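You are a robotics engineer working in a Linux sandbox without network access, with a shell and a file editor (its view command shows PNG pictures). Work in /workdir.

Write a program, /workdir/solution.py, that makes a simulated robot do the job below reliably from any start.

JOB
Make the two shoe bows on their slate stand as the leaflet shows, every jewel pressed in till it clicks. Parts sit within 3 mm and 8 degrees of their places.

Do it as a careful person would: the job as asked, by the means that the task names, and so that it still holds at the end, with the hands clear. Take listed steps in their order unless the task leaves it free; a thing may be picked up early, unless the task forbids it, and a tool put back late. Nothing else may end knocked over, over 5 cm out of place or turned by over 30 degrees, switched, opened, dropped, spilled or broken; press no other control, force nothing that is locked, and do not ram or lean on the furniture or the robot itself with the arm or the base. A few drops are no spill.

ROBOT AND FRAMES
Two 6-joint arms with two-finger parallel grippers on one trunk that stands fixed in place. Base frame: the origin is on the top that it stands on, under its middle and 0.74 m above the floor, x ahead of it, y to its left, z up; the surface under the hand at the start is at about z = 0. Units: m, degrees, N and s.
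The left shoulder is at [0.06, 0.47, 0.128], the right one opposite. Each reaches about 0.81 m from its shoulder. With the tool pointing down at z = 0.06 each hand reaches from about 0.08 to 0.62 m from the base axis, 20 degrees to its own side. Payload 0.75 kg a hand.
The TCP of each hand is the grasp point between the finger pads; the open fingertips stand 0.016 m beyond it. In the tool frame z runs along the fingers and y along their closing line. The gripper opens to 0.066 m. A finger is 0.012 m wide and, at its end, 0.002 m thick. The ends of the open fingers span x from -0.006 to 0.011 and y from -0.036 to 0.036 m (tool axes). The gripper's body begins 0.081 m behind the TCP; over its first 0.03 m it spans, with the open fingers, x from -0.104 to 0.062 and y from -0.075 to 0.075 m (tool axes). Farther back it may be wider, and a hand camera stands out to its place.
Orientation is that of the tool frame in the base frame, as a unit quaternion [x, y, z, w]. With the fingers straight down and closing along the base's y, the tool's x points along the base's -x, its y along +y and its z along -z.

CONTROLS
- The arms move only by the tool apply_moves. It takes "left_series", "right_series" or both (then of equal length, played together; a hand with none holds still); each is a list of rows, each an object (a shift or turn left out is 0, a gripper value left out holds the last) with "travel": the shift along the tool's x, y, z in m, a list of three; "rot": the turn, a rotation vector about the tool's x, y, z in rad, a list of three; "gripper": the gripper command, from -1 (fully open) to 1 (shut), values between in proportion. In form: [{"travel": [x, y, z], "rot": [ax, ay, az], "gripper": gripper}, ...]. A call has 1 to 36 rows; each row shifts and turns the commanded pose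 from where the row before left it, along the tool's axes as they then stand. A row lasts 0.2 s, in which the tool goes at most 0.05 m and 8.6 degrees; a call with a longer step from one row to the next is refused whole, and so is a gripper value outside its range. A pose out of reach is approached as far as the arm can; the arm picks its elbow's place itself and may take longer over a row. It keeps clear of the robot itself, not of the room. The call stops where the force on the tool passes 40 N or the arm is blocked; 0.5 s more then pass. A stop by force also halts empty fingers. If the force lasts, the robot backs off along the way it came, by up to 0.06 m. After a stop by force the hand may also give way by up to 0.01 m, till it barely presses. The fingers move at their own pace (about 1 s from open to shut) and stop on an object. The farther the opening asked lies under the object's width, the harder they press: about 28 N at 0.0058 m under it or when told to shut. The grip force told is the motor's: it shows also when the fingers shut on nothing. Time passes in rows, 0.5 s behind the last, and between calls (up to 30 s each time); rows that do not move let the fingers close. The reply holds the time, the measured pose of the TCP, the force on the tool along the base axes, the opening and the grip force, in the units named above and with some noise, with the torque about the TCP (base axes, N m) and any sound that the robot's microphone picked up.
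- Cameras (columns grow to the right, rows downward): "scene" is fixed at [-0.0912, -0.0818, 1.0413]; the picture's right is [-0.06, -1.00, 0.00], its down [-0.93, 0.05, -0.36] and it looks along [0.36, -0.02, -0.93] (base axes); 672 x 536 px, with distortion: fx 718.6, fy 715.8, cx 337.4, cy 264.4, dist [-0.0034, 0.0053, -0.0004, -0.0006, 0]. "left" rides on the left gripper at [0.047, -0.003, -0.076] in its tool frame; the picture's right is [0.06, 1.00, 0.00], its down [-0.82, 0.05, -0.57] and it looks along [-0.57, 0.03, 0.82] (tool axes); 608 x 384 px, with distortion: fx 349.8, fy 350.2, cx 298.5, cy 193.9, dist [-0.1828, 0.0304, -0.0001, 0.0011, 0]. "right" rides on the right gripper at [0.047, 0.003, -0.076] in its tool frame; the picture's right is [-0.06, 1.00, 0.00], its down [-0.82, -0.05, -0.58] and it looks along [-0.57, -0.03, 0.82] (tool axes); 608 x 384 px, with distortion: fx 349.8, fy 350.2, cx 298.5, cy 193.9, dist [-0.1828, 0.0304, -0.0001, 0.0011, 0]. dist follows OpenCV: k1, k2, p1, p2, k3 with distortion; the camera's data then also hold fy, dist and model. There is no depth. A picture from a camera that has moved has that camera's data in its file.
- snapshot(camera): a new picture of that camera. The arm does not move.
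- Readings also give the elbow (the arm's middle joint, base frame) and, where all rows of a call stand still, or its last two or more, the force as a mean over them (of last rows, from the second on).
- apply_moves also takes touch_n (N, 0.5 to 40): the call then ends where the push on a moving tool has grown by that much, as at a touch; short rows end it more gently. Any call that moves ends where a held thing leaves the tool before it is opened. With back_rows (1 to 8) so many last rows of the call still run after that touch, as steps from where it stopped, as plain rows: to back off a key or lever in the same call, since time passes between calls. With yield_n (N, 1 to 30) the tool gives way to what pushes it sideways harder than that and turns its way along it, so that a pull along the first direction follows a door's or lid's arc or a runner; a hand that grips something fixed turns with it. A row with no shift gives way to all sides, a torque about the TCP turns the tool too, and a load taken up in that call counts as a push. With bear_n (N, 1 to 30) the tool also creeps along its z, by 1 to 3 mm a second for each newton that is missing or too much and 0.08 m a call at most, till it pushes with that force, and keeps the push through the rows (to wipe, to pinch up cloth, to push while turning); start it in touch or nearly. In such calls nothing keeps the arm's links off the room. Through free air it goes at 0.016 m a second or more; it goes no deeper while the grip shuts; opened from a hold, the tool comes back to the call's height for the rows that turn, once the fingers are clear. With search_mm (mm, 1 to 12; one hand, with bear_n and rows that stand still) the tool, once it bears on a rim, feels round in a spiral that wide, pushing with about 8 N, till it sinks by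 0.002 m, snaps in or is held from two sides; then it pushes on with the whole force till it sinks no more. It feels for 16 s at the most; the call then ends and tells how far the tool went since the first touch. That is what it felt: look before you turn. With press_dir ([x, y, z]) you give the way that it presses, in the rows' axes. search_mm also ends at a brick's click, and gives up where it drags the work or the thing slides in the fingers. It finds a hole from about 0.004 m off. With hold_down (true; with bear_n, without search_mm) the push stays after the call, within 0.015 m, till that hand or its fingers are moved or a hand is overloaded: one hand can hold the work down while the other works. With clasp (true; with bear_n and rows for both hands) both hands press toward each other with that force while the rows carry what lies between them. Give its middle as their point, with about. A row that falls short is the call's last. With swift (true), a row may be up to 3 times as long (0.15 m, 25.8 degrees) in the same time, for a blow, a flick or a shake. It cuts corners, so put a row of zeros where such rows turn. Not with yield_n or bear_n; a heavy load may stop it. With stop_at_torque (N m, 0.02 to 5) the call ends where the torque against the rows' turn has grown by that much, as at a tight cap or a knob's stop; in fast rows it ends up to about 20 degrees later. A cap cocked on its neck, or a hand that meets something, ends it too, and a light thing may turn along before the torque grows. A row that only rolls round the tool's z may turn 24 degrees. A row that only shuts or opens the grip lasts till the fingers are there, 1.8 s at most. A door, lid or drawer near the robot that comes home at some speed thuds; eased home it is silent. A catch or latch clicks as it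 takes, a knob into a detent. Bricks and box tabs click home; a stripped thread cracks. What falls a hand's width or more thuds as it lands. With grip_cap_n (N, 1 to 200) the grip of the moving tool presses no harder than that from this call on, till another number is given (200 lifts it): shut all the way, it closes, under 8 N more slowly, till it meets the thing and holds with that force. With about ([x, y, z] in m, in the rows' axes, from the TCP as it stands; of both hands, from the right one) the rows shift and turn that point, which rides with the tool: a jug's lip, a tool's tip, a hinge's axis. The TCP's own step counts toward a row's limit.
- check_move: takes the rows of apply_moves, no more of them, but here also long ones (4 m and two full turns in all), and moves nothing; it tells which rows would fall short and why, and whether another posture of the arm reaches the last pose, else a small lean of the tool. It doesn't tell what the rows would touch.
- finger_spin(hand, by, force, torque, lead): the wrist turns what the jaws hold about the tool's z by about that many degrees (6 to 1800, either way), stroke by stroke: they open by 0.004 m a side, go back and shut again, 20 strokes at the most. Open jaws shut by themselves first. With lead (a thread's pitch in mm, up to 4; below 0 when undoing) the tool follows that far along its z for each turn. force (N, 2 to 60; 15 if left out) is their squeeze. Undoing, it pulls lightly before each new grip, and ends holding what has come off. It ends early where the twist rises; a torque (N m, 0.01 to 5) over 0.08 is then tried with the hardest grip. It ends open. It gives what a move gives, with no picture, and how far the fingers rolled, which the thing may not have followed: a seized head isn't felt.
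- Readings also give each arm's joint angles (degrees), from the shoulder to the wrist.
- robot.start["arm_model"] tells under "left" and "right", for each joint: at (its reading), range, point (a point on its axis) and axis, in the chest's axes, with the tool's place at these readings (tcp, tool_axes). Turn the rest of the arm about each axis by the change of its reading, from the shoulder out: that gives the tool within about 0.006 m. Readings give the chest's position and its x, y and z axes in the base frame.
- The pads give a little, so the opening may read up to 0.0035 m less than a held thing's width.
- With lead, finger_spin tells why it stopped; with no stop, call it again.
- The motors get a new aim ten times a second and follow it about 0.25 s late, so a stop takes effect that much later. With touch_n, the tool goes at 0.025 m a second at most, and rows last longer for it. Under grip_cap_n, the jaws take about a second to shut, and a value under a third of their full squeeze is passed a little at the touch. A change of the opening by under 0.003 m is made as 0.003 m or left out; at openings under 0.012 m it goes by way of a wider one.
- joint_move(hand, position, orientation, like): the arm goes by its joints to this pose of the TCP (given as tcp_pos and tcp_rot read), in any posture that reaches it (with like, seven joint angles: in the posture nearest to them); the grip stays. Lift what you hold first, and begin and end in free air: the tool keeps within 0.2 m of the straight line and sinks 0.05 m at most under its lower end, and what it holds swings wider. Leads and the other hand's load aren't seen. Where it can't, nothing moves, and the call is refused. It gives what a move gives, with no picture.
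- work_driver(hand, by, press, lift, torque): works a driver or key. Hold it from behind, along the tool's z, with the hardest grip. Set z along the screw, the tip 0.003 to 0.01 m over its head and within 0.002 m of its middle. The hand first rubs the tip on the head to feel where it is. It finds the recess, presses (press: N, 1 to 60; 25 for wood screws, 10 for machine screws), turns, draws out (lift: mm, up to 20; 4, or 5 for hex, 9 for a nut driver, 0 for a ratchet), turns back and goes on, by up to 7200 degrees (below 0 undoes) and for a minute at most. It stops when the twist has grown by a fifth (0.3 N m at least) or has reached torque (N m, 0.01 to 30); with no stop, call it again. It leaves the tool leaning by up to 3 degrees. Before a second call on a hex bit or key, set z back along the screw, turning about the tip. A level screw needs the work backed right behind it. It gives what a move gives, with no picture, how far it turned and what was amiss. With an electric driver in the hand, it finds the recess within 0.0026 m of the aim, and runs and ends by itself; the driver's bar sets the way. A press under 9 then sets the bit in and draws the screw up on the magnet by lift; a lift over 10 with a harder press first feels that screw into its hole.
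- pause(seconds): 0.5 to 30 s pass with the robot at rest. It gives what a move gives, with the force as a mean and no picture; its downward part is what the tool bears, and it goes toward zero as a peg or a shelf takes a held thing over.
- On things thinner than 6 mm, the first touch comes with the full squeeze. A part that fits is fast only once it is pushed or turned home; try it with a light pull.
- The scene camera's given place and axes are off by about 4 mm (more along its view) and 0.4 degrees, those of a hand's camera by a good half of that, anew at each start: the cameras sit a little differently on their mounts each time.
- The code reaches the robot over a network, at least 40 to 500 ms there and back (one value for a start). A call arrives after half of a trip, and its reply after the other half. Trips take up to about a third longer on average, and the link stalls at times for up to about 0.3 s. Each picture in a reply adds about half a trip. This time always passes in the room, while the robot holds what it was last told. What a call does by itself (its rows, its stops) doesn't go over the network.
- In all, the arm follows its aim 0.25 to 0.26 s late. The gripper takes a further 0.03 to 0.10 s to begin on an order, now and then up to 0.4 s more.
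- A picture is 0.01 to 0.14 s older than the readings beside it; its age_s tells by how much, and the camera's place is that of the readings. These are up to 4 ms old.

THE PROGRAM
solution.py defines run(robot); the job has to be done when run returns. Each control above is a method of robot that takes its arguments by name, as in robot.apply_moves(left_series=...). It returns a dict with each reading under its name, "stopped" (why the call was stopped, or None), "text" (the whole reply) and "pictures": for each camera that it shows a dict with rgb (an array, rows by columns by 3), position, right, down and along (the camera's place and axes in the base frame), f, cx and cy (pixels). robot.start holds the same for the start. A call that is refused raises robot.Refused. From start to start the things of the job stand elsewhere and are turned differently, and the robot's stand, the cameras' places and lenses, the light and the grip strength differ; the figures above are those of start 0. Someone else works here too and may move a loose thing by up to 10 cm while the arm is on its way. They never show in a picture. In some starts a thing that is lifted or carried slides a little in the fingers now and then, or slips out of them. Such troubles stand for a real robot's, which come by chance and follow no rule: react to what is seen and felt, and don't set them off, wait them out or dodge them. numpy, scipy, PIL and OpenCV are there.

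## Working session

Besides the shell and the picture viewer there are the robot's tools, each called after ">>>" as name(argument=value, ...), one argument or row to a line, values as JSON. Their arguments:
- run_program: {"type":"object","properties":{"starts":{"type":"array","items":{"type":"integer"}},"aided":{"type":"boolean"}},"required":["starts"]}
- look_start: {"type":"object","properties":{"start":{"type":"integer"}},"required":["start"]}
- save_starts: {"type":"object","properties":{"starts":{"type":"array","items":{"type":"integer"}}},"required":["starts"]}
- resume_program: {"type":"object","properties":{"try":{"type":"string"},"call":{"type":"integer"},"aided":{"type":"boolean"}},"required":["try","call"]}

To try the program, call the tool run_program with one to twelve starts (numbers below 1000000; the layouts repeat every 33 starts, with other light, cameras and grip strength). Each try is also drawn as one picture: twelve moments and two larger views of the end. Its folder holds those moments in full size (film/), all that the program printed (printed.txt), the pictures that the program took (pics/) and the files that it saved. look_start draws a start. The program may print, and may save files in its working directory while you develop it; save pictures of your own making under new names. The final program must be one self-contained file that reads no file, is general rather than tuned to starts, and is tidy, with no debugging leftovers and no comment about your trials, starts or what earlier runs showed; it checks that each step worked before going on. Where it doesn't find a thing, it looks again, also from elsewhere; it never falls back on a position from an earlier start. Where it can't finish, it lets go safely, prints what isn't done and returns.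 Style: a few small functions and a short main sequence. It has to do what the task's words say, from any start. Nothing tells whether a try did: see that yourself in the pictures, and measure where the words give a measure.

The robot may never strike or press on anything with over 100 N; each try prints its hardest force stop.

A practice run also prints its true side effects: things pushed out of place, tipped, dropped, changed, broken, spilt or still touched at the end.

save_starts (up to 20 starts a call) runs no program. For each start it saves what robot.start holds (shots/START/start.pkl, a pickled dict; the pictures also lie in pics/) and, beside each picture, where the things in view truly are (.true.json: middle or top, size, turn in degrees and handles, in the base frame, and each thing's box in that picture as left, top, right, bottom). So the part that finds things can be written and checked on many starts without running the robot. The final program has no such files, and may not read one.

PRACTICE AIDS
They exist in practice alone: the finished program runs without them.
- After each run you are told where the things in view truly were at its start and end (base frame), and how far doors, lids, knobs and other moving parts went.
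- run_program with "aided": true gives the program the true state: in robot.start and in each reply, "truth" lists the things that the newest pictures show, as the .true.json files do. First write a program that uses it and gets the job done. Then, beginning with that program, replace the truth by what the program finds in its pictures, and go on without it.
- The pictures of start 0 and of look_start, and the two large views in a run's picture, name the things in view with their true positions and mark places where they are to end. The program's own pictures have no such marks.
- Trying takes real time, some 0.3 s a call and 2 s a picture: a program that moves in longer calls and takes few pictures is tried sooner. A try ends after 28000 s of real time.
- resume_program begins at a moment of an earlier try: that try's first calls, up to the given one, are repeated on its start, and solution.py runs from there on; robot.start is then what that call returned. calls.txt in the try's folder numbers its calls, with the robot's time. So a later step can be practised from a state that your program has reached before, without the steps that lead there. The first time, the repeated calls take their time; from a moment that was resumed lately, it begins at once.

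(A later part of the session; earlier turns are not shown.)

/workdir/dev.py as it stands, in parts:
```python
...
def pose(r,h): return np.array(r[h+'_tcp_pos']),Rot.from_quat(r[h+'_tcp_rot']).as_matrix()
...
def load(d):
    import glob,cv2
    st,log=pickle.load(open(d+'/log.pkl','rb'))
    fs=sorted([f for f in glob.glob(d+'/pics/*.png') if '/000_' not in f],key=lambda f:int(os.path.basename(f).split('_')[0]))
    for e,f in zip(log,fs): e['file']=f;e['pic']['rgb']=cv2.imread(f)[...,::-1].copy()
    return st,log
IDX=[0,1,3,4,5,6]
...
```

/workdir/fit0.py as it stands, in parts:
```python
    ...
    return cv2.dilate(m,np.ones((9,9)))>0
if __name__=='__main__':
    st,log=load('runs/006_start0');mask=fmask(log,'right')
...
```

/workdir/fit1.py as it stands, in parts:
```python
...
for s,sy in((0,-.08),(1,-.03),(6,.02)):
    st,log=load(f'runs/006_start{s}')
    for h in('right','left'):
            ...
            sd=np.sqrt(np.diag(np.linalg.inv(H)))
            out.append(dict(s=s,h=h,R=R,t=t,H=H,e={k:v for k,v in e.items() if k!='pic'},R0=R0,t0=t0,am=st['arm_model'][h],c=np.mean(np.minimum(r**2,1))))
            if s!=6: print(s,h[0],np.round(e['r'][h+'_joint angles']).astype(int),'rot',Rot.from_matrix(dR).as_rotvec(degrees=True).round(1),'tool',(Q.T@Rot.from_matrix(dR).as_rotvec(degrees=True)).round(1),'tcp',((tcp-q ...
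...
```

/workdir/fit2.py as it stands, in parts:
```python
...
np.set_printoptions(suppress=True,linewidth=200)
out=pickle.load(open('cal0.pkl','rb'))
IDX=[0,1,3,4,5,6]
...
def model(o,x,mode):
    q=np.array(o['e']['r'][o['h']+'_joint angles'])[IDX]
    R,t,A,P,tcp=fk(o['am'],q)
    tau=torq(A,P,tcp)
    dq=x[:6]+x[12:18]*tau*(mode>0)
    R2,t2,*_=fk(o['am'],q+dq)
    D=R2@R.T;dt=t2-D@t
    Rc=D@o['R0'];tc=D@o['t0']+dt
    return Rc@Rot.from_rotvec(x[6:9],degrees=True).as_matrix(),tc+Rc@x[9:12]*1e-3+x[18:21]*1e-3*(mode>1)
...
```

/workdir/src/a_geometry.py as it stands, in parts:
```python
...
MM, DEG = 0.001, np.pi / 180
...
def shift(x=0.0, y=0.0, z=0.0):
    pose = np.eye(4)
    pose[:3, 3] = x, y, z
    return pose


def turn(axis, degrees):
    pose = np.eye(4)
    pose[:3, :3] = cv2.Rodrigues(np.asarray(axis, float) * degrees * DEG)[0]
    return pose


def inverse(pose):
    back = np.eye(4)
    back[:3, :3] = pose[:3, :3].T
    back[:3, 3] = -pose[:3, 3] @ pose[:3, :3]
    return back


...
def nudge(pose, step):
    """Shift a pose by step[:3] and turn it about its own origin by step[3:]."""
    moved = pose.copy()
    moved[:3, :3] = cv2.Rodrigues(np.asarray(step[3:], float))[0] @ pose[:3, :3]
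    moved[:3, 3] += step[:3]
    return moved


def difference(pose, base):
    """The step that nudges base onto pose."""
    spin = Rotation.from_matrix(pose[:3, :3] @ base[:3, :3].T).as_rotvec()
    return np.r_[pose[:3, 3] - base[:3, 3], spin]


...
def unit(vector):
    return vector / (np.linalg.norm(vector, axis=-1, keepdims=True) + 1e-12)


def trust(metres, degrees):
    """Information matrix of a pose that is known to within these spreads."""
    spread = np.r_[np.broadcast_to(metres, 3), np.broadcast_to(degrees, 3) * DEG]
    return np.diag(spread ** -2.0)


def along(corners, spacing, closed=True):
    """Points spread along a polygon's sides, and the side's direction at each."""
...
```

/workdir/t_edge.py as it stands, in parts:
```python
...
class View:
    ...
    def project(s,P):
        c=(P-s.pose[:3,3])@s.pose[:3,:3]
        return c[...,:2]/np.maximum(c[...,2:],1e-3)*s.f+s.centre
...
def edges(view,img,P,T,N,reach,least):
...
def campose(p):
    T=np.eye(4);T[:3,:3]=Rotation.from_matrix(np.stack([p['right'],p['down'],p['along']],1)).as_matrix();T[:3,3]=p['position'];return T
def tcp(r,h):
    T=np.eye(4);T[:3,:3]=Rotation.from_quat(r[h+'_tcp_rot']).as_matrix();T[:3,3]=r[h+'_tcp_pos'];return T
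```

View /workdir/v/m1.png

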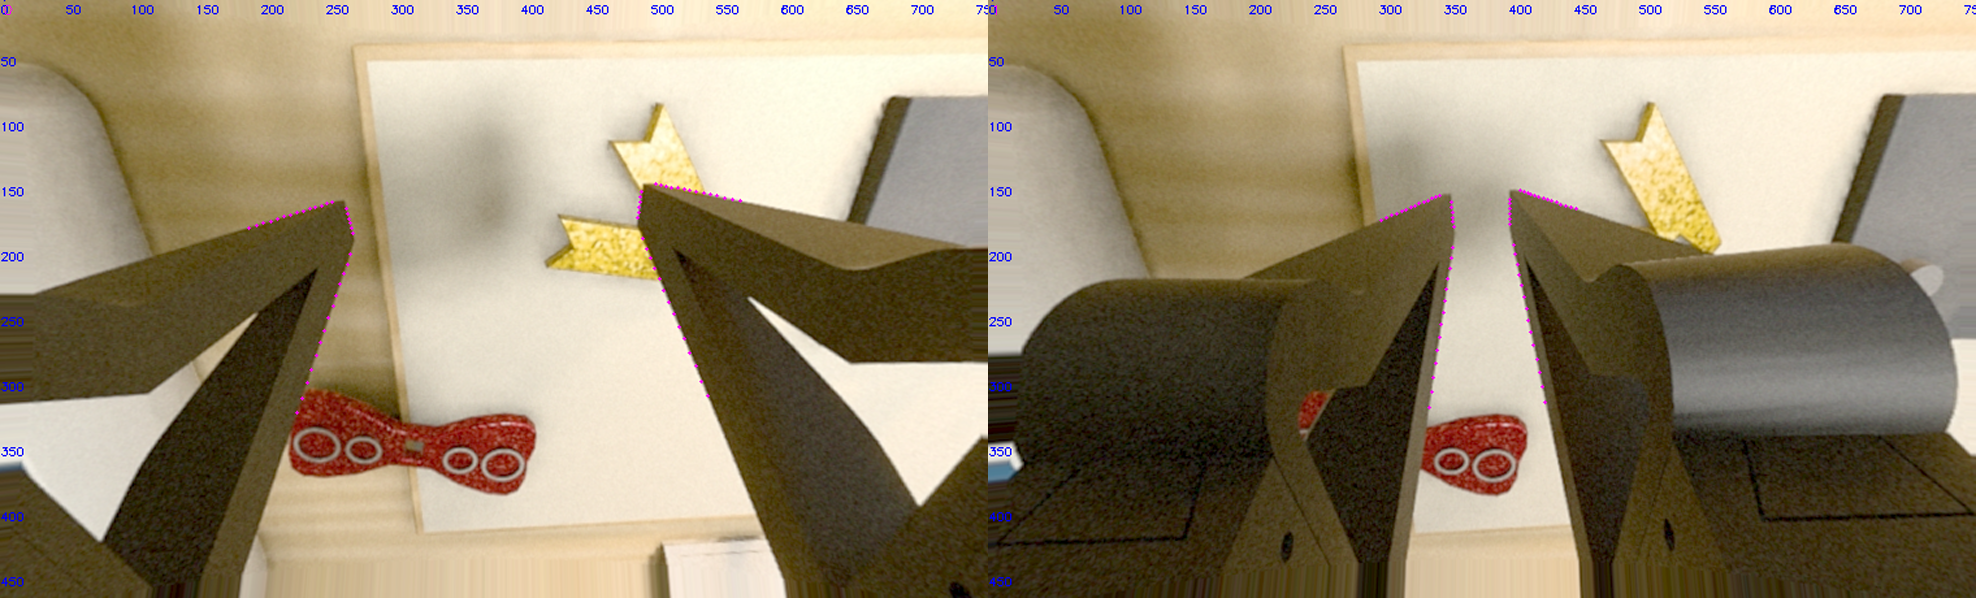

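```bash
cd /workdir; cat > t_cal.py <<'E'
from t_edge import *
from dev import load,Kin,IDX
import pickle
np.set_printoptions(suppress=True,precision=2,linewidth=200)
FM=np.array([(5,0,0),(5,1.6,0),(14.7,22.9,-48.6),(15,150,-48.6),(-33,150,-80),(-33,7.7,-80),(-5,0,0)])*MM
def fingerlines(w):
    P=[];T=[];N=[]
    for s in(1,-1):
        c=lambda *p:(np.array(p)*MM+[0,w/2,0])*[1,s,1]
        for p,q,n,lo,hi,cnt in((c(5,0,0),c(-5,0,0),(0,-s,0),.2,.8,6),(c(5,1.64,0),c(11,14.75,-30),(1,0,.3),.05,.9,14),(c(-5,0,0),c(-19,3.87,-40),(0,-s,0),.1,1,14)):
            for t in np.linspace(lo,hi,cnt): P.append(p+(q-p)*t);T.append(unit(q-p));N.append(n)
    return np.array(P),np.array(T),np.array(N,float)
def jac(view,P,n,o):
    c=(P-view.pose[:3,3])@view.pose[:3,:3]
    g=np.c_[n,-(n*c[:,:2]).sum(1)/c[:,2]]*(view.f/c[:,2:])@view.pose[:3,:3].T
    return np.c_[g,np.cross(P-o,g)]
def fitmount(V,W,M):
    T=M.copy()
    for reach in(24,16,8,4,3):
        for v in V: v.pose=T
        H=[]
        for v,w in zip(V,W):
            L=fingerlines(w);ok,u,n=edges(v,v.rgb.mean(2),*L,reach,6);H.append((L[0][ok],u[ok],n[ok]))
        P,u,n=[np.concatenate(a) for a in zip(*H)]
        for _ in range(4):
            v.pose=T;r=((v.project(P)-u)*n).sum(1);J=-jac(v,P,n,T[:3,3]);sg=reach/6
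            w=1/(1+(r/sg)**2)**2/sg**2/len(V);I=trust(5*MM,.25)
            T=nudge(T,-np.linalg.solve(J.T@(J*w[:,None])+I,J.T@(w*r)+I@difference(T,M)))
    return T,np.median(abs(r))
def box(cx,a,b,z0,z1,eye,sp):
    P,T=along(np.array([[cx-a,-b,0],[cx+a,-b,0],[cx+a,b,0],[cx-a,b,0]]),sp);N=np.cross(T,Z)
    P[:,2]=np.where(((eye-P)*N).sum(1)>0,z0,z1);return P,T,N
def circ(c,r,n=20):
    a=np.arange(n)*2*np.pi/n;N=np.c_[np.cos(a),np.sin(a),0*a];return c+r*N,np.cross(Z,N),N
G0=np.array([20.5,5,62.5,20,32,134,29,9,18,83,5.,3.,0,0,0,0])
# slate top, inset, board cx, peg x, peg y1, y2, z, r, post x, y, hx, hy, bias slate, bias paper, focal %, bias peg
def world(g,eye):
    g=g*MM;L=[box(0,.0575,.165,.01,g[0],eye,.005),box(g[2],.14-g[1],.38-g[1],.01,.01,eye,.01)]
    pg=[circ(np.array([g[3],y,g[6]]),g[7]) for y in(g[4],-g[4],g[5],-g[5])];L.append([np.concatenate(a) for a in zip(*pg)])
    ps=[]
    for s in(1,-1):
        P,T,N=box(g[8],g[10],g[11],.046,.046,eye,.002);ps.append((P+[0,s*g[9],0],T,N))
    L.append([np.concatenate(a) for a in zip(*ps)])
    return L
if __name__=='__main__':
  old=pickle.load(open('cal0.pkl','rb'));D=[]
  for s,sy in((0,-.08),(1,-.03),(6,.02)):
    st,log=load(f'runs/006_start{s}')
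    for h in('right','left'):
        E=[e for e in log if e['cam']==h];O=[o for o in old if o['s']==s and o['h']==h]
        Ms=[inverse(tcp(e['r'],h)@shift(z=.016))@campose(e['pic']) for e in E];M=nudge(Ms[0],np.mean([difference(m,Ms[0]) for m in Ms],0))
        V=[View(e['pic'],M) for e in E];T,r=fitmount(V,[e['r'][h+'_width'] for e in E],M)
        print(s,h,'mount',difference(T,M)/np.r_[[MM]*3,[DEG]*3],r,np.std([difference(m,M) for m in Ms],0)*1e3)
        for v,e,o in zip(V,E,O):
            v.pose=T;m=np.zeros(v.free.shape,np.uint8)
            for sg in(1,-1): cv2.fillPoly(m,[np.int32(v.project((FM+[0,.033,0])*[1,sg,1]))],1)
            v.free&=1-cv2.dilate(m,np.ones((9,9)));v.free=cv2.erode(v.free,np.ones((5,5)))
            C=np.eye(4);C[:3,:3]=o['R'];C[:3,3]=o['t']-[.2825,sy,0];v.pose=C
            L=v.rgb.mean(2);sat=(v.rgb[...,0]-v.rgb[...,2])/(v.rgb.sum(2)+20)
            hits=[edges(v,im,*m,reach,th) for im,m,reach,th in zip((L,sat,-L,-L),world(G0,C[:3,3]),(5,5,7,4),(5,.008,2,4))]
            for k,m in enumerate(world(G0,C[:3,3])): hits[k][0][((m[0]-C[:3,3])@C[:3,2])<.03]=False
            D.append(dict(s=s,h=h,C=C,hits=hits,f=v.f,read=campose(e['pic'])@inverse(M),T=T,q=np.array(e['r'][h+'_joint angles'])[IDX],am=st['arm_model'][h],cmd=e['cmd'],c=o['c']))
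  pickle.dump(D,open('cal1.pkl','wb'))
E
python3 t_cal.py; cat > t_cal2.py <<'E'
from t_cal import *
from scipy.sparse import lil_matrix
D=[d for d in pickle.load(open('cal1.pkl','rb'))]
class V(View):
    def __init__(s,f,pose): s.f=f;s.pose=pose;s.centre=np.array(s.SIZE)/2
def resid(d,C,g,Wd=None):
    v=V(d['f']*(1+g[14]/100),C);W=Wd or world(g,d['C'][:3,3]);out=[];PP=[];NN=[]
    for k,((ok,u,n),m) in enumerate(zip(d['hits'],W)):
        if len(ok)!=len(m[0]): raise
        out.append(((v.project(m[0][ok])-u[ok])*n[ok]).sum(1)+(g[12],g[13],g[15],g[15])[k]);PP.append(m[0][ok]);NN.append(n[ok])
    return np.concatenate(out),-jac(v,np.concatenate(PP),np.concatenate(NN),C[:3,3])
g=G0.copy();sgp=np.array([2,2,1,3,3,3,2,1,3,3,.3,.3,1,1,1e-3,1])
import sys
if len(sys.argv)>1: sgp[14]=2
for it in range(12):
    sg=max(.4,2*.7**it);A=np.diag(sgp**-2.);b=A@(g-G0);tot=[]
    for d in D:
        C=d.get('C2',d['C'])
        for _ in range(2):
            r,J=resid(d,C,g);w=1/(1+(r/sg)**2)**2/sg**2;H=J.T@(J*w[:,None])+trust(.01,3)
            C=nudge(C,-np.linalg.solve(H,J.T@(w*r)))
        d['C2']=C;d['H']=H;r,J=resid(d,C,g);tot.append(r);d['rr']=np.median(abs(r))
        Jg=np.stack([(resid(d,C,g+1e-3*e)[0]-r)/1e-3 for e in np.eye(len(g))],1)
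        B=Jg.T@(J*w[:,None]);A+=Jg.T@(Jg*w[:,None])-B@np.linalg.solve(H,B.T);b+=Jg.T@(w*r)
    g=g-np.linalg.solve(A,b)
print(g,np.median(abs(np.concatenate(tot))));print(np.sqrt(np.diag(np.linalg.inv(A))))
pickle.dump(D,open('cal2.pkl','wb'))
E
python3 t_cal2.py 1; python3 t_cal2.py
```

```text
0 right mount [-3.69  0.18 -4.13  0.06 -0.09  0.03] 0.09053275418947214 [0.53 0.55 0.34 1.5  3.   1.29]
0 left mount [-1.6  -0.29 -5.14 -0.06 -0.05 -0.23] 0.09871302154775871 [0.8  1.   0.66 2.22 2.78 1.68]
1 right mount [-0.57 -0.96 -3.27  0.06  0.04  0.19] 0.08630910097969038 [0.56 0.75 0.75 1.47 2.4  2.07]
1 left mount [-0.61 -2.22 -6.1   0.11 -0.19 -0.22] 0.11535018965345231 [0.74 0.64 0.76 2.63 2.65 2.01]
6 right mount [-4.78 -3.24 -1.42 -0.06 -0.21  0.39] 0.1057301396349013 [0.46 0.41 0.47 1.   2.11 1.22]
6 left mount [-3.42 -3.47 -1.91 -0.12 -0.05 -0.31] 0.10557064680779885 [0.6  0.58 0.29 1.69 2.01 0.99]Traceback (most recent call last):
  File "/workdir/t_cal2.py", line 20, in <module>
    r,J=resid(d,C,g);w=1/(1+(r/sg)**2)**2/sg**2;H=J.T@(J*w[:,None])+trust(.01,3)
        ~~~~~^^^^^^^
  File "/workdir/t_cal2.py", line 9, in resid
    if len(ok)!=len(m[0]): raise
                           ^^^^^
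RuntimeError: No active exception to reraise
Traceback (most recent call last):
  File "/workdir/t_cal2.py", line 20, in <module>
    r,J=resid(d,C,g);w=1/(1+(r/sg)**2)**2/sg**2;H=J.T@(J*w[:,None])+trust(.01,3)
        ~~~~~^^^^^^^
  File "/workdir/t_cal2.py", line 9, in resid
    if len(ok)!=len(m[0]): raise
                           ^^^^^
RuntimeError: No active exception to reraise
```

```bash
cd /workdir; python3 - <<'E'
s=open('t_cal.py').read()
s=s.replace("""def box(cx,a,b,z0,z1,eye,sp):
    P,T=along(np.array([[cx-a,-b,0],[cx+a,-b,0],[cx+a,b,0],[cx-a,b,0]]),sp);N=np.cross(T,Z)""","""def box(cx,a,b,z0,z1,eye,sp):
    a0,b0={.005:(.0575,.165),.01:(.135,.375),.002:(.005,.003)}[sp]
    P,T=along(np.array([[-a0,-b0,0],[a0,-b0,0],[a0,b0,0],[-a0,b0,0]]),sp);N=np.cross(T,Z);P=P*[a/a0,b/b0,1]+[cx,0,0]""")
open('t_cal.py','w').write(s)
E
python3 t_cal2.py 1; python3 t_cal2.py
```

```text
[ 21.12   5.79  61.91  20.04  33.01 133.01  30.66   8.85  17.45  83.     5.7    3.04  -0.36  -0.08   0.18   0.04] 0.1122300708851724
[0.03 0.04 0.03 0.01 0.01 0.02 0.03 0.02 0.02 0.02 0.03 0.03 0.01 0.04 0.05 0.02]
[ 21.08   5.79  61.93  20.04  33.01 133.01  30.65   8.85  17.45  82.99   5.7    3.05  -0.34  -0.05   0.     0.04] 0.1124451367101288
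[0.03 0.04 0.03 0.01 0.01 0.02 0.02 0.02 0.02 0.02 0.03 0.02 0.01 0.03 0.   0.02]
```

```bash
cd /workdir; cat > t_cal3.py <<'E'
from t_cal import *
D=pickle.load(open('cal2.pkl','rb'))
def chain(K,q):
    p,R,J=K.fk(q);T=np.eye(4);T[:3,:3]=R;T[:3,3]=p;return T,J
names=['dq']*6+['base']*3+['tipxyz']*3+['tiprot']*3+['sag']*6+['lash']*6+['basetilt']*2+['gain']*6
def model(d,x):
    K=d['K'];T0,J=d['T0']
    dq=x[:6]+x[15:21]*J[2]/DEG/.3+x[21:27]*d['lash']+x[29:35]*(d['q']-d['qm'])/57
    return shift(*(x[6:9]*MM-[.283,d['sy'],0]))@turn(np.r_[x[27:29],0],1)@chain(K,d['q']+dq)[0]@inverse(T0)@d['read']@nudge(np.eye(4),np.r_[x[9:12]*MM,x[12:15]*DEG])@d['T']
for s,sy in((0,-.08),(1,-.03),(6,.02)):
  for h in('right','left'):
    O=[d for d in D if d['s']==s and d['h']==h and d['rr']<.2]
    for d in O:
        d['K']=Kin(d['am']);d['T0']=chain(d['K'],d['q']);d['sy']=sy;d['qm']=np.mean([o['q'] for o in O],0)
        e=d['K'].ik(*d['cmd'],d['q'])-d['q'] if np.linalg.norm(d['cmd'][0]-d['T0'][0][:3,3])<.012 else np.zeros(6)
        d['lash']=e
        C=np.linalg.inv(d['H'])*4+np.linalg.inv(trust(.15*MM,.03));d['L']=np.linalg.inv(np.linalg.cholesky(C))
    base=np.r_[[3]*6,[15]*3,[1e-3]*23,[1e-3]*3]
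    for mode,idx in(('plain',{}),('tip',{9:3,10:3,11:3,12:.3,13:.3,14:.3}),('tip+sag',{9:3,10:3,11:3,12:.3,13:.3,14:.3,16:1,17:1,18:1,19:1}),('tip+tilt',{9:3,10:3,11:3,12:.3,13:.3,14:.3,27:1,28:1}),('tip+lash',{9:3,10:3,11:3,12:.3,13:.3,14:.3,**{k:.3 for k in range(21,27)}}),('tip+gain',{9:3,10:3,11:3,12:.3,13:.3,14:.3,**{k:1 for k in range(29,35)}})):
        sg=base.copy()
        for k,v in idx.items(): sg[k]=v
        act=np.where(sg>.01)[0]
        def full(y): x=np.zeros(35);x[act]=y;return x
        f=lambda y:np.r_[np.concatenate([d['L']@difference(model(d,full(y)),d['C2']) for d in O]),y/sg[act]]
        r=least_squares(f,np.zeros(len(act)),loss='soft_l1');x=full(r.x)
        E=np.array([difference(model(d,x)@inverse(d['T']),d['C2']@inverse(d['T'])) for d in O])/np.r_[[MM]*3,[DEG]*3]
        print(s,h[0],len(O),'%-8s'%mode,'%6.1f'%r.cost,np.median(abs(E),0),*( [x[:9]] if mode in('plain',) else [x[9:15]] if mode=='tip' else [r.x[15:]]))
E
python3 t_cal3.py
```

```text
0 r 15 plain     385.5 [1.18 1.3  0.68 0.12 0.33 0.05] [ -0.66   0.31  -0.68   1.89  -2.26  -4.08 -12.63  -4.14   0.41]
0 r 15 tip        71.9 [0.14 0.13 0.14 0.04 0.05 0.05] [ 3.45  0.48 -1.13 -0.21  0.12 -0.07]
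0 r 15 tip+sag    70.3 [0.1  0.09 0.13 0.04 0.05 0.05] [-0.03  0.3   0.11 -0.32]
0 r 15 tip+tilt   61.8 [0.12 0.12 0.07 0.03 0.02 0.04] [0.16 0.15]
0 r 15 tip+lash   69.3 [0.15 0.15 0.09 0.04 0.04 0.06] [ 0.05  0.03  0.01  0.05 -0.03  0.02]
0 r 15 tip+gain   67.9 [0.1  0.11 0.21 0.04 0.05 0.04] [-0.14  0.01  0.05  0.1   0.04 -0.  ]
0 l 16 plain     306.0 [1.54 0.99 1.01 0.18 0.1  0.1 ] [ 1.37  0.88 -0.06 -5.06 -1.98  0.54 -9.35  0.64  3.08]
0 l 16 tip        80.6 [0.26 0.34 0.39 0.06 0.08 0.05] [ 2.98 -0.21  0.59  0.1   0.03  0.05]
0 l 16 tip+sag    77.7 [0.23 0.38 0.32 0.07 0.07 0.05] [ 0.01  0.39  0.2  -0.15]
0 l 16 tip+tilt   69.6 [0.25 0.32 0.15 0.05 0.07 0.03] [ 0.11 -0.25]
0 l 16 tip+lash   80.6 [0.26 0.34 0.39 0.06 0.08 0.05] [0. 0. 0. 0. 0. 0.]
0 l 16 tip+gain   77.3 [0.21 0.3  0.39 0.07 0.07 0.05] [-0.19 -0.06 -0.06  0.08  0.05 -0.02]
1 r 16 plain     350.8 [1.05 1.21 0.43 0.12 0.2  0.05] [-0.21  0.41 -0.21  0.51  1.1  -1.84  0.66 -3.51  2.08]
1 r 16 tip        22.5 [0.13 0.07 0.14 0.04 0.05 0.03] [ 3.29  0.28 -0.35 -0.16  0.11 -0.01]
1 r 16 tip+sag    21.4 [0.13 0.08 0.15 0.04 0.05 0.03] [-0.    0.27  0.08 -0.13]
1 r 16 tip+tilt   21.6 [0.13 0.08 0.11 0.05 0.05 0.02] [ 0.1  -0.02]
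1 r 16 tip+lash   22.1 [0.13 0.08 0.14 0.04 0.05 0.03] [ 0.01  0.    0.01 -0.01  0.01 -0.02]
1 r 16 tip+gain   21.6 [0.13 0.08 0.16 0.04 0.05 0.02] [-0.05  0.02  0.02  0.03  0.01  0.01]
1 l 16 plain     293.7 [1.07 1.12 0.29 0.1  0.24 0.07] [-1.5  -0.39  0.29  5.43 -0.74 -1.25 -1.88  6.71  2.16]
1 l 16 tip        87.8 [0.2  0.28 0.43 0.02 0.1  0.07] [ 2.81  0.37  0.89  0.25  0.1  -0.01]
1 l 16 tip+sag    87.4 [0.2  0.28 0.48 0.02 0.1  0.07] [-0.03 -0.11 -0.01  0.04]
1 l 16 tip+tilt   53.1 [0.18 0.19 0.18 0.03 0.06 0.05] [-0.34  0.38]
1 l 16 tip+lash   80.3 [0.19 0.28 0.47 0.02 0.09 0.05] [-0.07  0.01 -0.04  0.12  0.02  0.18]
1 l 16 tip+gain   84.6 [0.19 0.27 0.39 0.04 0.09 0.06] [ 0.05 -0.06 -0.1   0.06 -0.03  0.04]
6 r 16 plain     348.3 [0.9  1.52 0.39 0.18 0.3  0.06] [-0.51 -0.35  0.34  1.6  -1.91 -0.32 -7.39 -3.43  1.11]
6 r 16 tip        74.5 [0.17 0.29 0.39 0.07 0.09 0.07] [ 3.17  0.64 -1.13 -0.3   0.11  0.02]
6 r 16 tip+sag    71.4 [0.24 0.23 0.42 0.05 0.1  0.07] [ 0.03 -0.11 -0.45 -0.31]
6 r 16 tip+tilt   42.7 [0.13 0.21 0.15 0.04 0.04 0.02] [-0.14  0.55]
6 r 16 tip+lash   49.6 [0.19 0.18 0.31 0.05 0.08 0.07] [0.01 0.47 0.09 0.02 0.22 0.02]
6 r 16 tip+gain   69.5 [0.19 0.18 0.41 0.07 0.11 0.06] [-0.1  -0.11 -0.06 -0.26 -0.13  0.01]
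6 l 15 plain     315.3 [1.26 1.25 0.46 0.15 0.1  0.06] [ 0.07  0.15  0.74  1.94 -0.69  1.21  3.5   6.49  5.48]
6 l 15 tip        36.6 [0.17 0.34 0.15 0.03 0.03 0.04] [ 3.41  0.35 -0.51  0.05  0.08  0.  ]
6 l 15 tip+sag    35.6 [0.13 0.27 0.15 0.02 0.03 0.04] [-0.1   0.13  0.02  0.1 ]
6 l 15 tip+tilt   34.3 [0.15 0.27 0.12 0.02 0.04 0.04] [ 0.01 -0.11]
6 l 15 tip+lash   33.0 [0.14 0.26 0.14 0.04 0.05 0.05] [-0.04 -0.04 -0.07 -0.08 -0.07 -0.03]
6 l 15 tip+gain   34.5 [0.12 0.3  0.1  0.04 0.03 0.04] [-0.03 -0.04 -0.08 -0.    0.04 -0.02]
```

```bash
cd /workdir; ls -la; ls src runs v | head -80; cat src/a_geometry.py; cat dev.py
```

```text
total 4116
drwxr-xr-x  9 agent agent    4096 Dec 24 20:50 .
drwxr-xr-x 22 root  root     4096 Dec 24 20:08 ..
drwxr-xr-x  2 agent agent    4096 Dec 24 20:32 __pycache__
-rw-r--r--  1 agent agent  719552 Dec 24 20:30 cal0.pkl
-rw-r--r--  1 agent agent    1666 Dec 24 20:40 cal0.py
-rw-r--r--  1 agent agent 1671616 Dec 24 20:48 cal1.pkl
-rw-r--r--  1 agent agent 1720426 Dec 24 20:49 cal2.pkl
-rw-r--r--  1 agent agent    2991 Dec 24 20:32 dev.py
-rw-r--r--  1 agent agent    3192 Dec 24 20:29 fit0.py
-rw-r--r--  1 agent agent     900 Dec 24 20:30 fit1.py
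-rw-r--r--  1 agent agent    2091 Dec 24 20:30 fit2.py
-rw-r--r--  1 agent agent    1197 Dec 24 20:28 geo.py
-rw-r--r--  1 agent agent     801 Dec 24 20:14 mont.py
drwxr-xr-x  2 agent agent    4096 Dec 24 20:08 pics
-rw-r--r--  1 agent agent    1040 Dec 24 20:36 plot.py
drwxr-xr-x 11 agent agent    4096 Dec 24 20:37 runs
drwxr-xr-x 42 agent agent    4096 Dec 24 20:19 shots
-rw-r--r--  1 agent agent    1281 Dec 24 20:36 solution.py
drwxr-xr-x  2 agent agent    4096 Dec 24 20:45 src
drwxr-xr-x  3 agent agent    4096 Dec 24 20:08 start0
-rw-r--r--  1 agent agent    3890 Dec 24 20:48 t_cal.py
-rw-r--r--  1 agent agent    1420 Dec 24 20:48 t_cal2.py
-rw-r--r--  1 agent agent    2038 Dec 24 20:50 t_cal3.py
-rw-r--r--  1 agent agent    1814 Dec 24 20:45 t_edge.py
-rw-r--r--  1 agent agent    1684 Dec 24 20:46 t_finger.py
drwxr-xr-x  2 agent agent    4096 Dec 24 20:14 v
runs:
002_start1
004_start0
005_start0
006_start0
006_start1
006_start6
007_start0
007_start1
008_start0

src:
a_geometry.py

v:
m1.png
m2.png
import cv2
import numpy as np
from scipy.ndimage import gaussian_filter1d
from scipy.optimize import least_squares
from scipy.spatial.transform import Rotation

cv2.setNumThreads(1)
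MM, DEG = 0.001, np.pi / 180
X, Y, Z = np.eye(3)


class Trouble(Exception):
    """A step did not work out as planned."""


# ---------------------------------------------------------------- rigid poses

def shift(x=0.0, y=0.0, z=0.0):
    pose = np.eye(4)
    pose[:3, 3] = x, y, z
    return pose


def turn(axis, degrees):
    pose = np.eye(4)
    pose[:3, :3] = cv2.Rodrigues(np.asarray(axis, float) * degrees * DEG)[0]
    return pose


def inverse(pose):
    back = np.eye(4)
    back[:3, :3] = pose[:3, :3].T
    back[:3, 3] = -pose[:3, 3] @ pose[:3, :3]
    return back


def carry(pose, points):
    return points @ pose[:3, :3].T + pose[:3, 3]


def nudge(pose, step):
    """Shift a pose by step[:3] and turn it about its own origin by step[3:]."""
    moved = pose.copy()
    moved[:3, :3] = cv2.Rodrigues(np.asarray(step[3:], float))[0] @ pose[:3, :3]
    moved[:3, 3] += step[:3]
    return moved


def difference(pose, base):
    """The step that nudges base onto pose."""
    spin = Rotation.from_matrix(pose[:3, :3] @ base[:3, :3].T).as_rotvec()
    return np.r_[pose[:3, 3] - base[:3, 3], spin]


def raised(pose, height):
    return shift(z=height) @ pose


def unit(vector):
    return vector / (np.linalg.norm(vector, axis=-1, keepdims=True) + 1e-12)


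def trust(metres, degrees):
    """Information matrix of a pose that is known to within these spreads."""
    spread = np.r_[np.broadcast_to(metres, 3), np.broadcast_to(degrees, 3) * DEG]
    return np.diag(spread ** -2.0)


def along(corners, spacing, closed=True):
    """Points spread along a polygon's sides, and the side's direction at each."""
    points, directions = [], []
    ends = np.roll(corners, -1, axis=0)
    for a, b in zip(corners if closed else corners[:-1], ends):
        count = max(1, round(np.linalg.norm(b - a) / spacing))
        points += [a + (b - a) * (k + 0.5) / count for k in range(count)]
        directions += [unit(b - a)] * count
    return np.array(points), np.array(directions)
import numpy as np, pickle, os, time
from scipy.spatial.transform import Rotation as Rot
R0=np.diag([-1.,1,-1])
def pose(r,h): return np.array(r[h+'_tcp_pos']),Rot.from_quat(r[h+'_tcp_rot']).as_matrix()
def rows(p0,Ra,p1,Rb,g=None,step=0.04,ang=0.145):
    rv=Rot.from_matrix(Ra.T@Rb).as_rotvec()
    n=int(max(1,np.ceil(np.linalg.norm(p1-p0)/step),np.ceil(np.linalg.norm(rv)/ang)))
    out=[];R=Ra
    for k in range(n):
        row={'travel':(R.T@(p1-p0)/n).tolist(),'rot':(rv/n).tolist()}
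        if g is not None: row['gripper']=g
        out.append(row);R=R@Rot.from_rotvec(rv/n).as_matrix()
    return out
def ori(yaw,pitch): return Rot.from_euler('z',yaw,degrees=True).as_matrix()@Rot.from_euler('y',-pitch,degrees=True).as_matrix()@R0
class D:
    def __init__(s,robot):
        s.robot=robot;s.r=robot.start;s.cmd={h:pose(s.r,h) for h in('left','right')};s.log=[];s.start={k:v for k,v in robot.start.items() if k!='pictures'}
        s.truth=robot.start.get('truth')
    def go(s,h,p,R,g=None,quiet=True,step=0.04,**kw):
        p=np.array(p,float)
        r=s.robot.apply_moves(**{h+'_series':rows(*s.cmd[h],p,R,g,step)},**kw)
        s.cmd[h]=(p,R);s.r=r
        q,Q=pose(r,h)
        if not quiet or r['stopped']: print(h,p.round(4),'err',np.round((q-p)*1000,1),np.round(Rot.from_matrix(Q@R.T).as_rotvec(degrees=True),1),r[h+'_ft_force'],r['stopped'],r['time_s'])
        return r
    def snap(s,c,tag=''):
        r=s.robot.snapshot(camera=c)
        s.truth=r.get('truth')
        s.log.append(dict(cam=c,tag=tag,r={k:v for k,v in s.r.items() if k!='pictures'},pic={k:v for k,v in r['pictures'][c].items() if k!='rgb'},truth=r.get('truth'),cmd=s.cmd.get(c)))
        pickle.dump((s.start,s.log),open('log.pkl','wb'))
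        return r['pictures'][c]
def load(d):
    import glob,cv2
    st,log=pickle.load(open(d+'/log.pkl','rb'))
    fs=sorted([f for f in glob.glob(d+'/pics/*.png') if '/000_' not in f],key=lambda f:int(os.path.basename(f).split('_')[0]))
    for e,f in zip(log,fs): e['file']=f;e['pic']['rgb']=cv2.imread(f)[...,::-1].copy()
    return st,log
IDX=[0,1,3,4,5,6]
class Kin:
    def __init__(s,am,z=.128):
        s.A=np.array(am['axis'])[IDX];s.A/=np.linalg.norm(s.A,axis=1)[:,None];s.P=np.array(am['point'])[IDX]+[0,0,z];s.at=np.array(am['at'])[IDX]
        s.p=np.array(am['tcp'])+[0,0,z];s.R=Rot.from_matrix(np.array(am['tool_axes']).T).as_matrix()
    def fk(s,q):
        R=np.eye(3);t=np.zeros(3);A=[];P=[]
        Qs=Rot.from_rotvec(s.A*np.radians(q-s.at)[:,None]).as_matrix()
        for a,p,Q in zip(s.A,s.P,Qs):
            A.append(R@a);P.append(R@p+t);t=R@(p-Q@p)+t;R=R@Q
        p=R@s.p+t;A=np.array(A)
        return p,R@s.R,np.r_[np.cross(A,p-np.array(P)).T,A.T]*np.pi/180
    def ik(s,p,R,q):
        q=np.array(q,float)
        for _ in range(30):
            a,B,J=s.fk(q);e=np.r_[p-a,Rot.from_matrix(R@B.T).as_rotvec()]
            if abs(e).max()<1e-7: break
            d=np.linalg.solve(J,e);q=q+d/max(1,abs(d).max()/15)
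        return q
```

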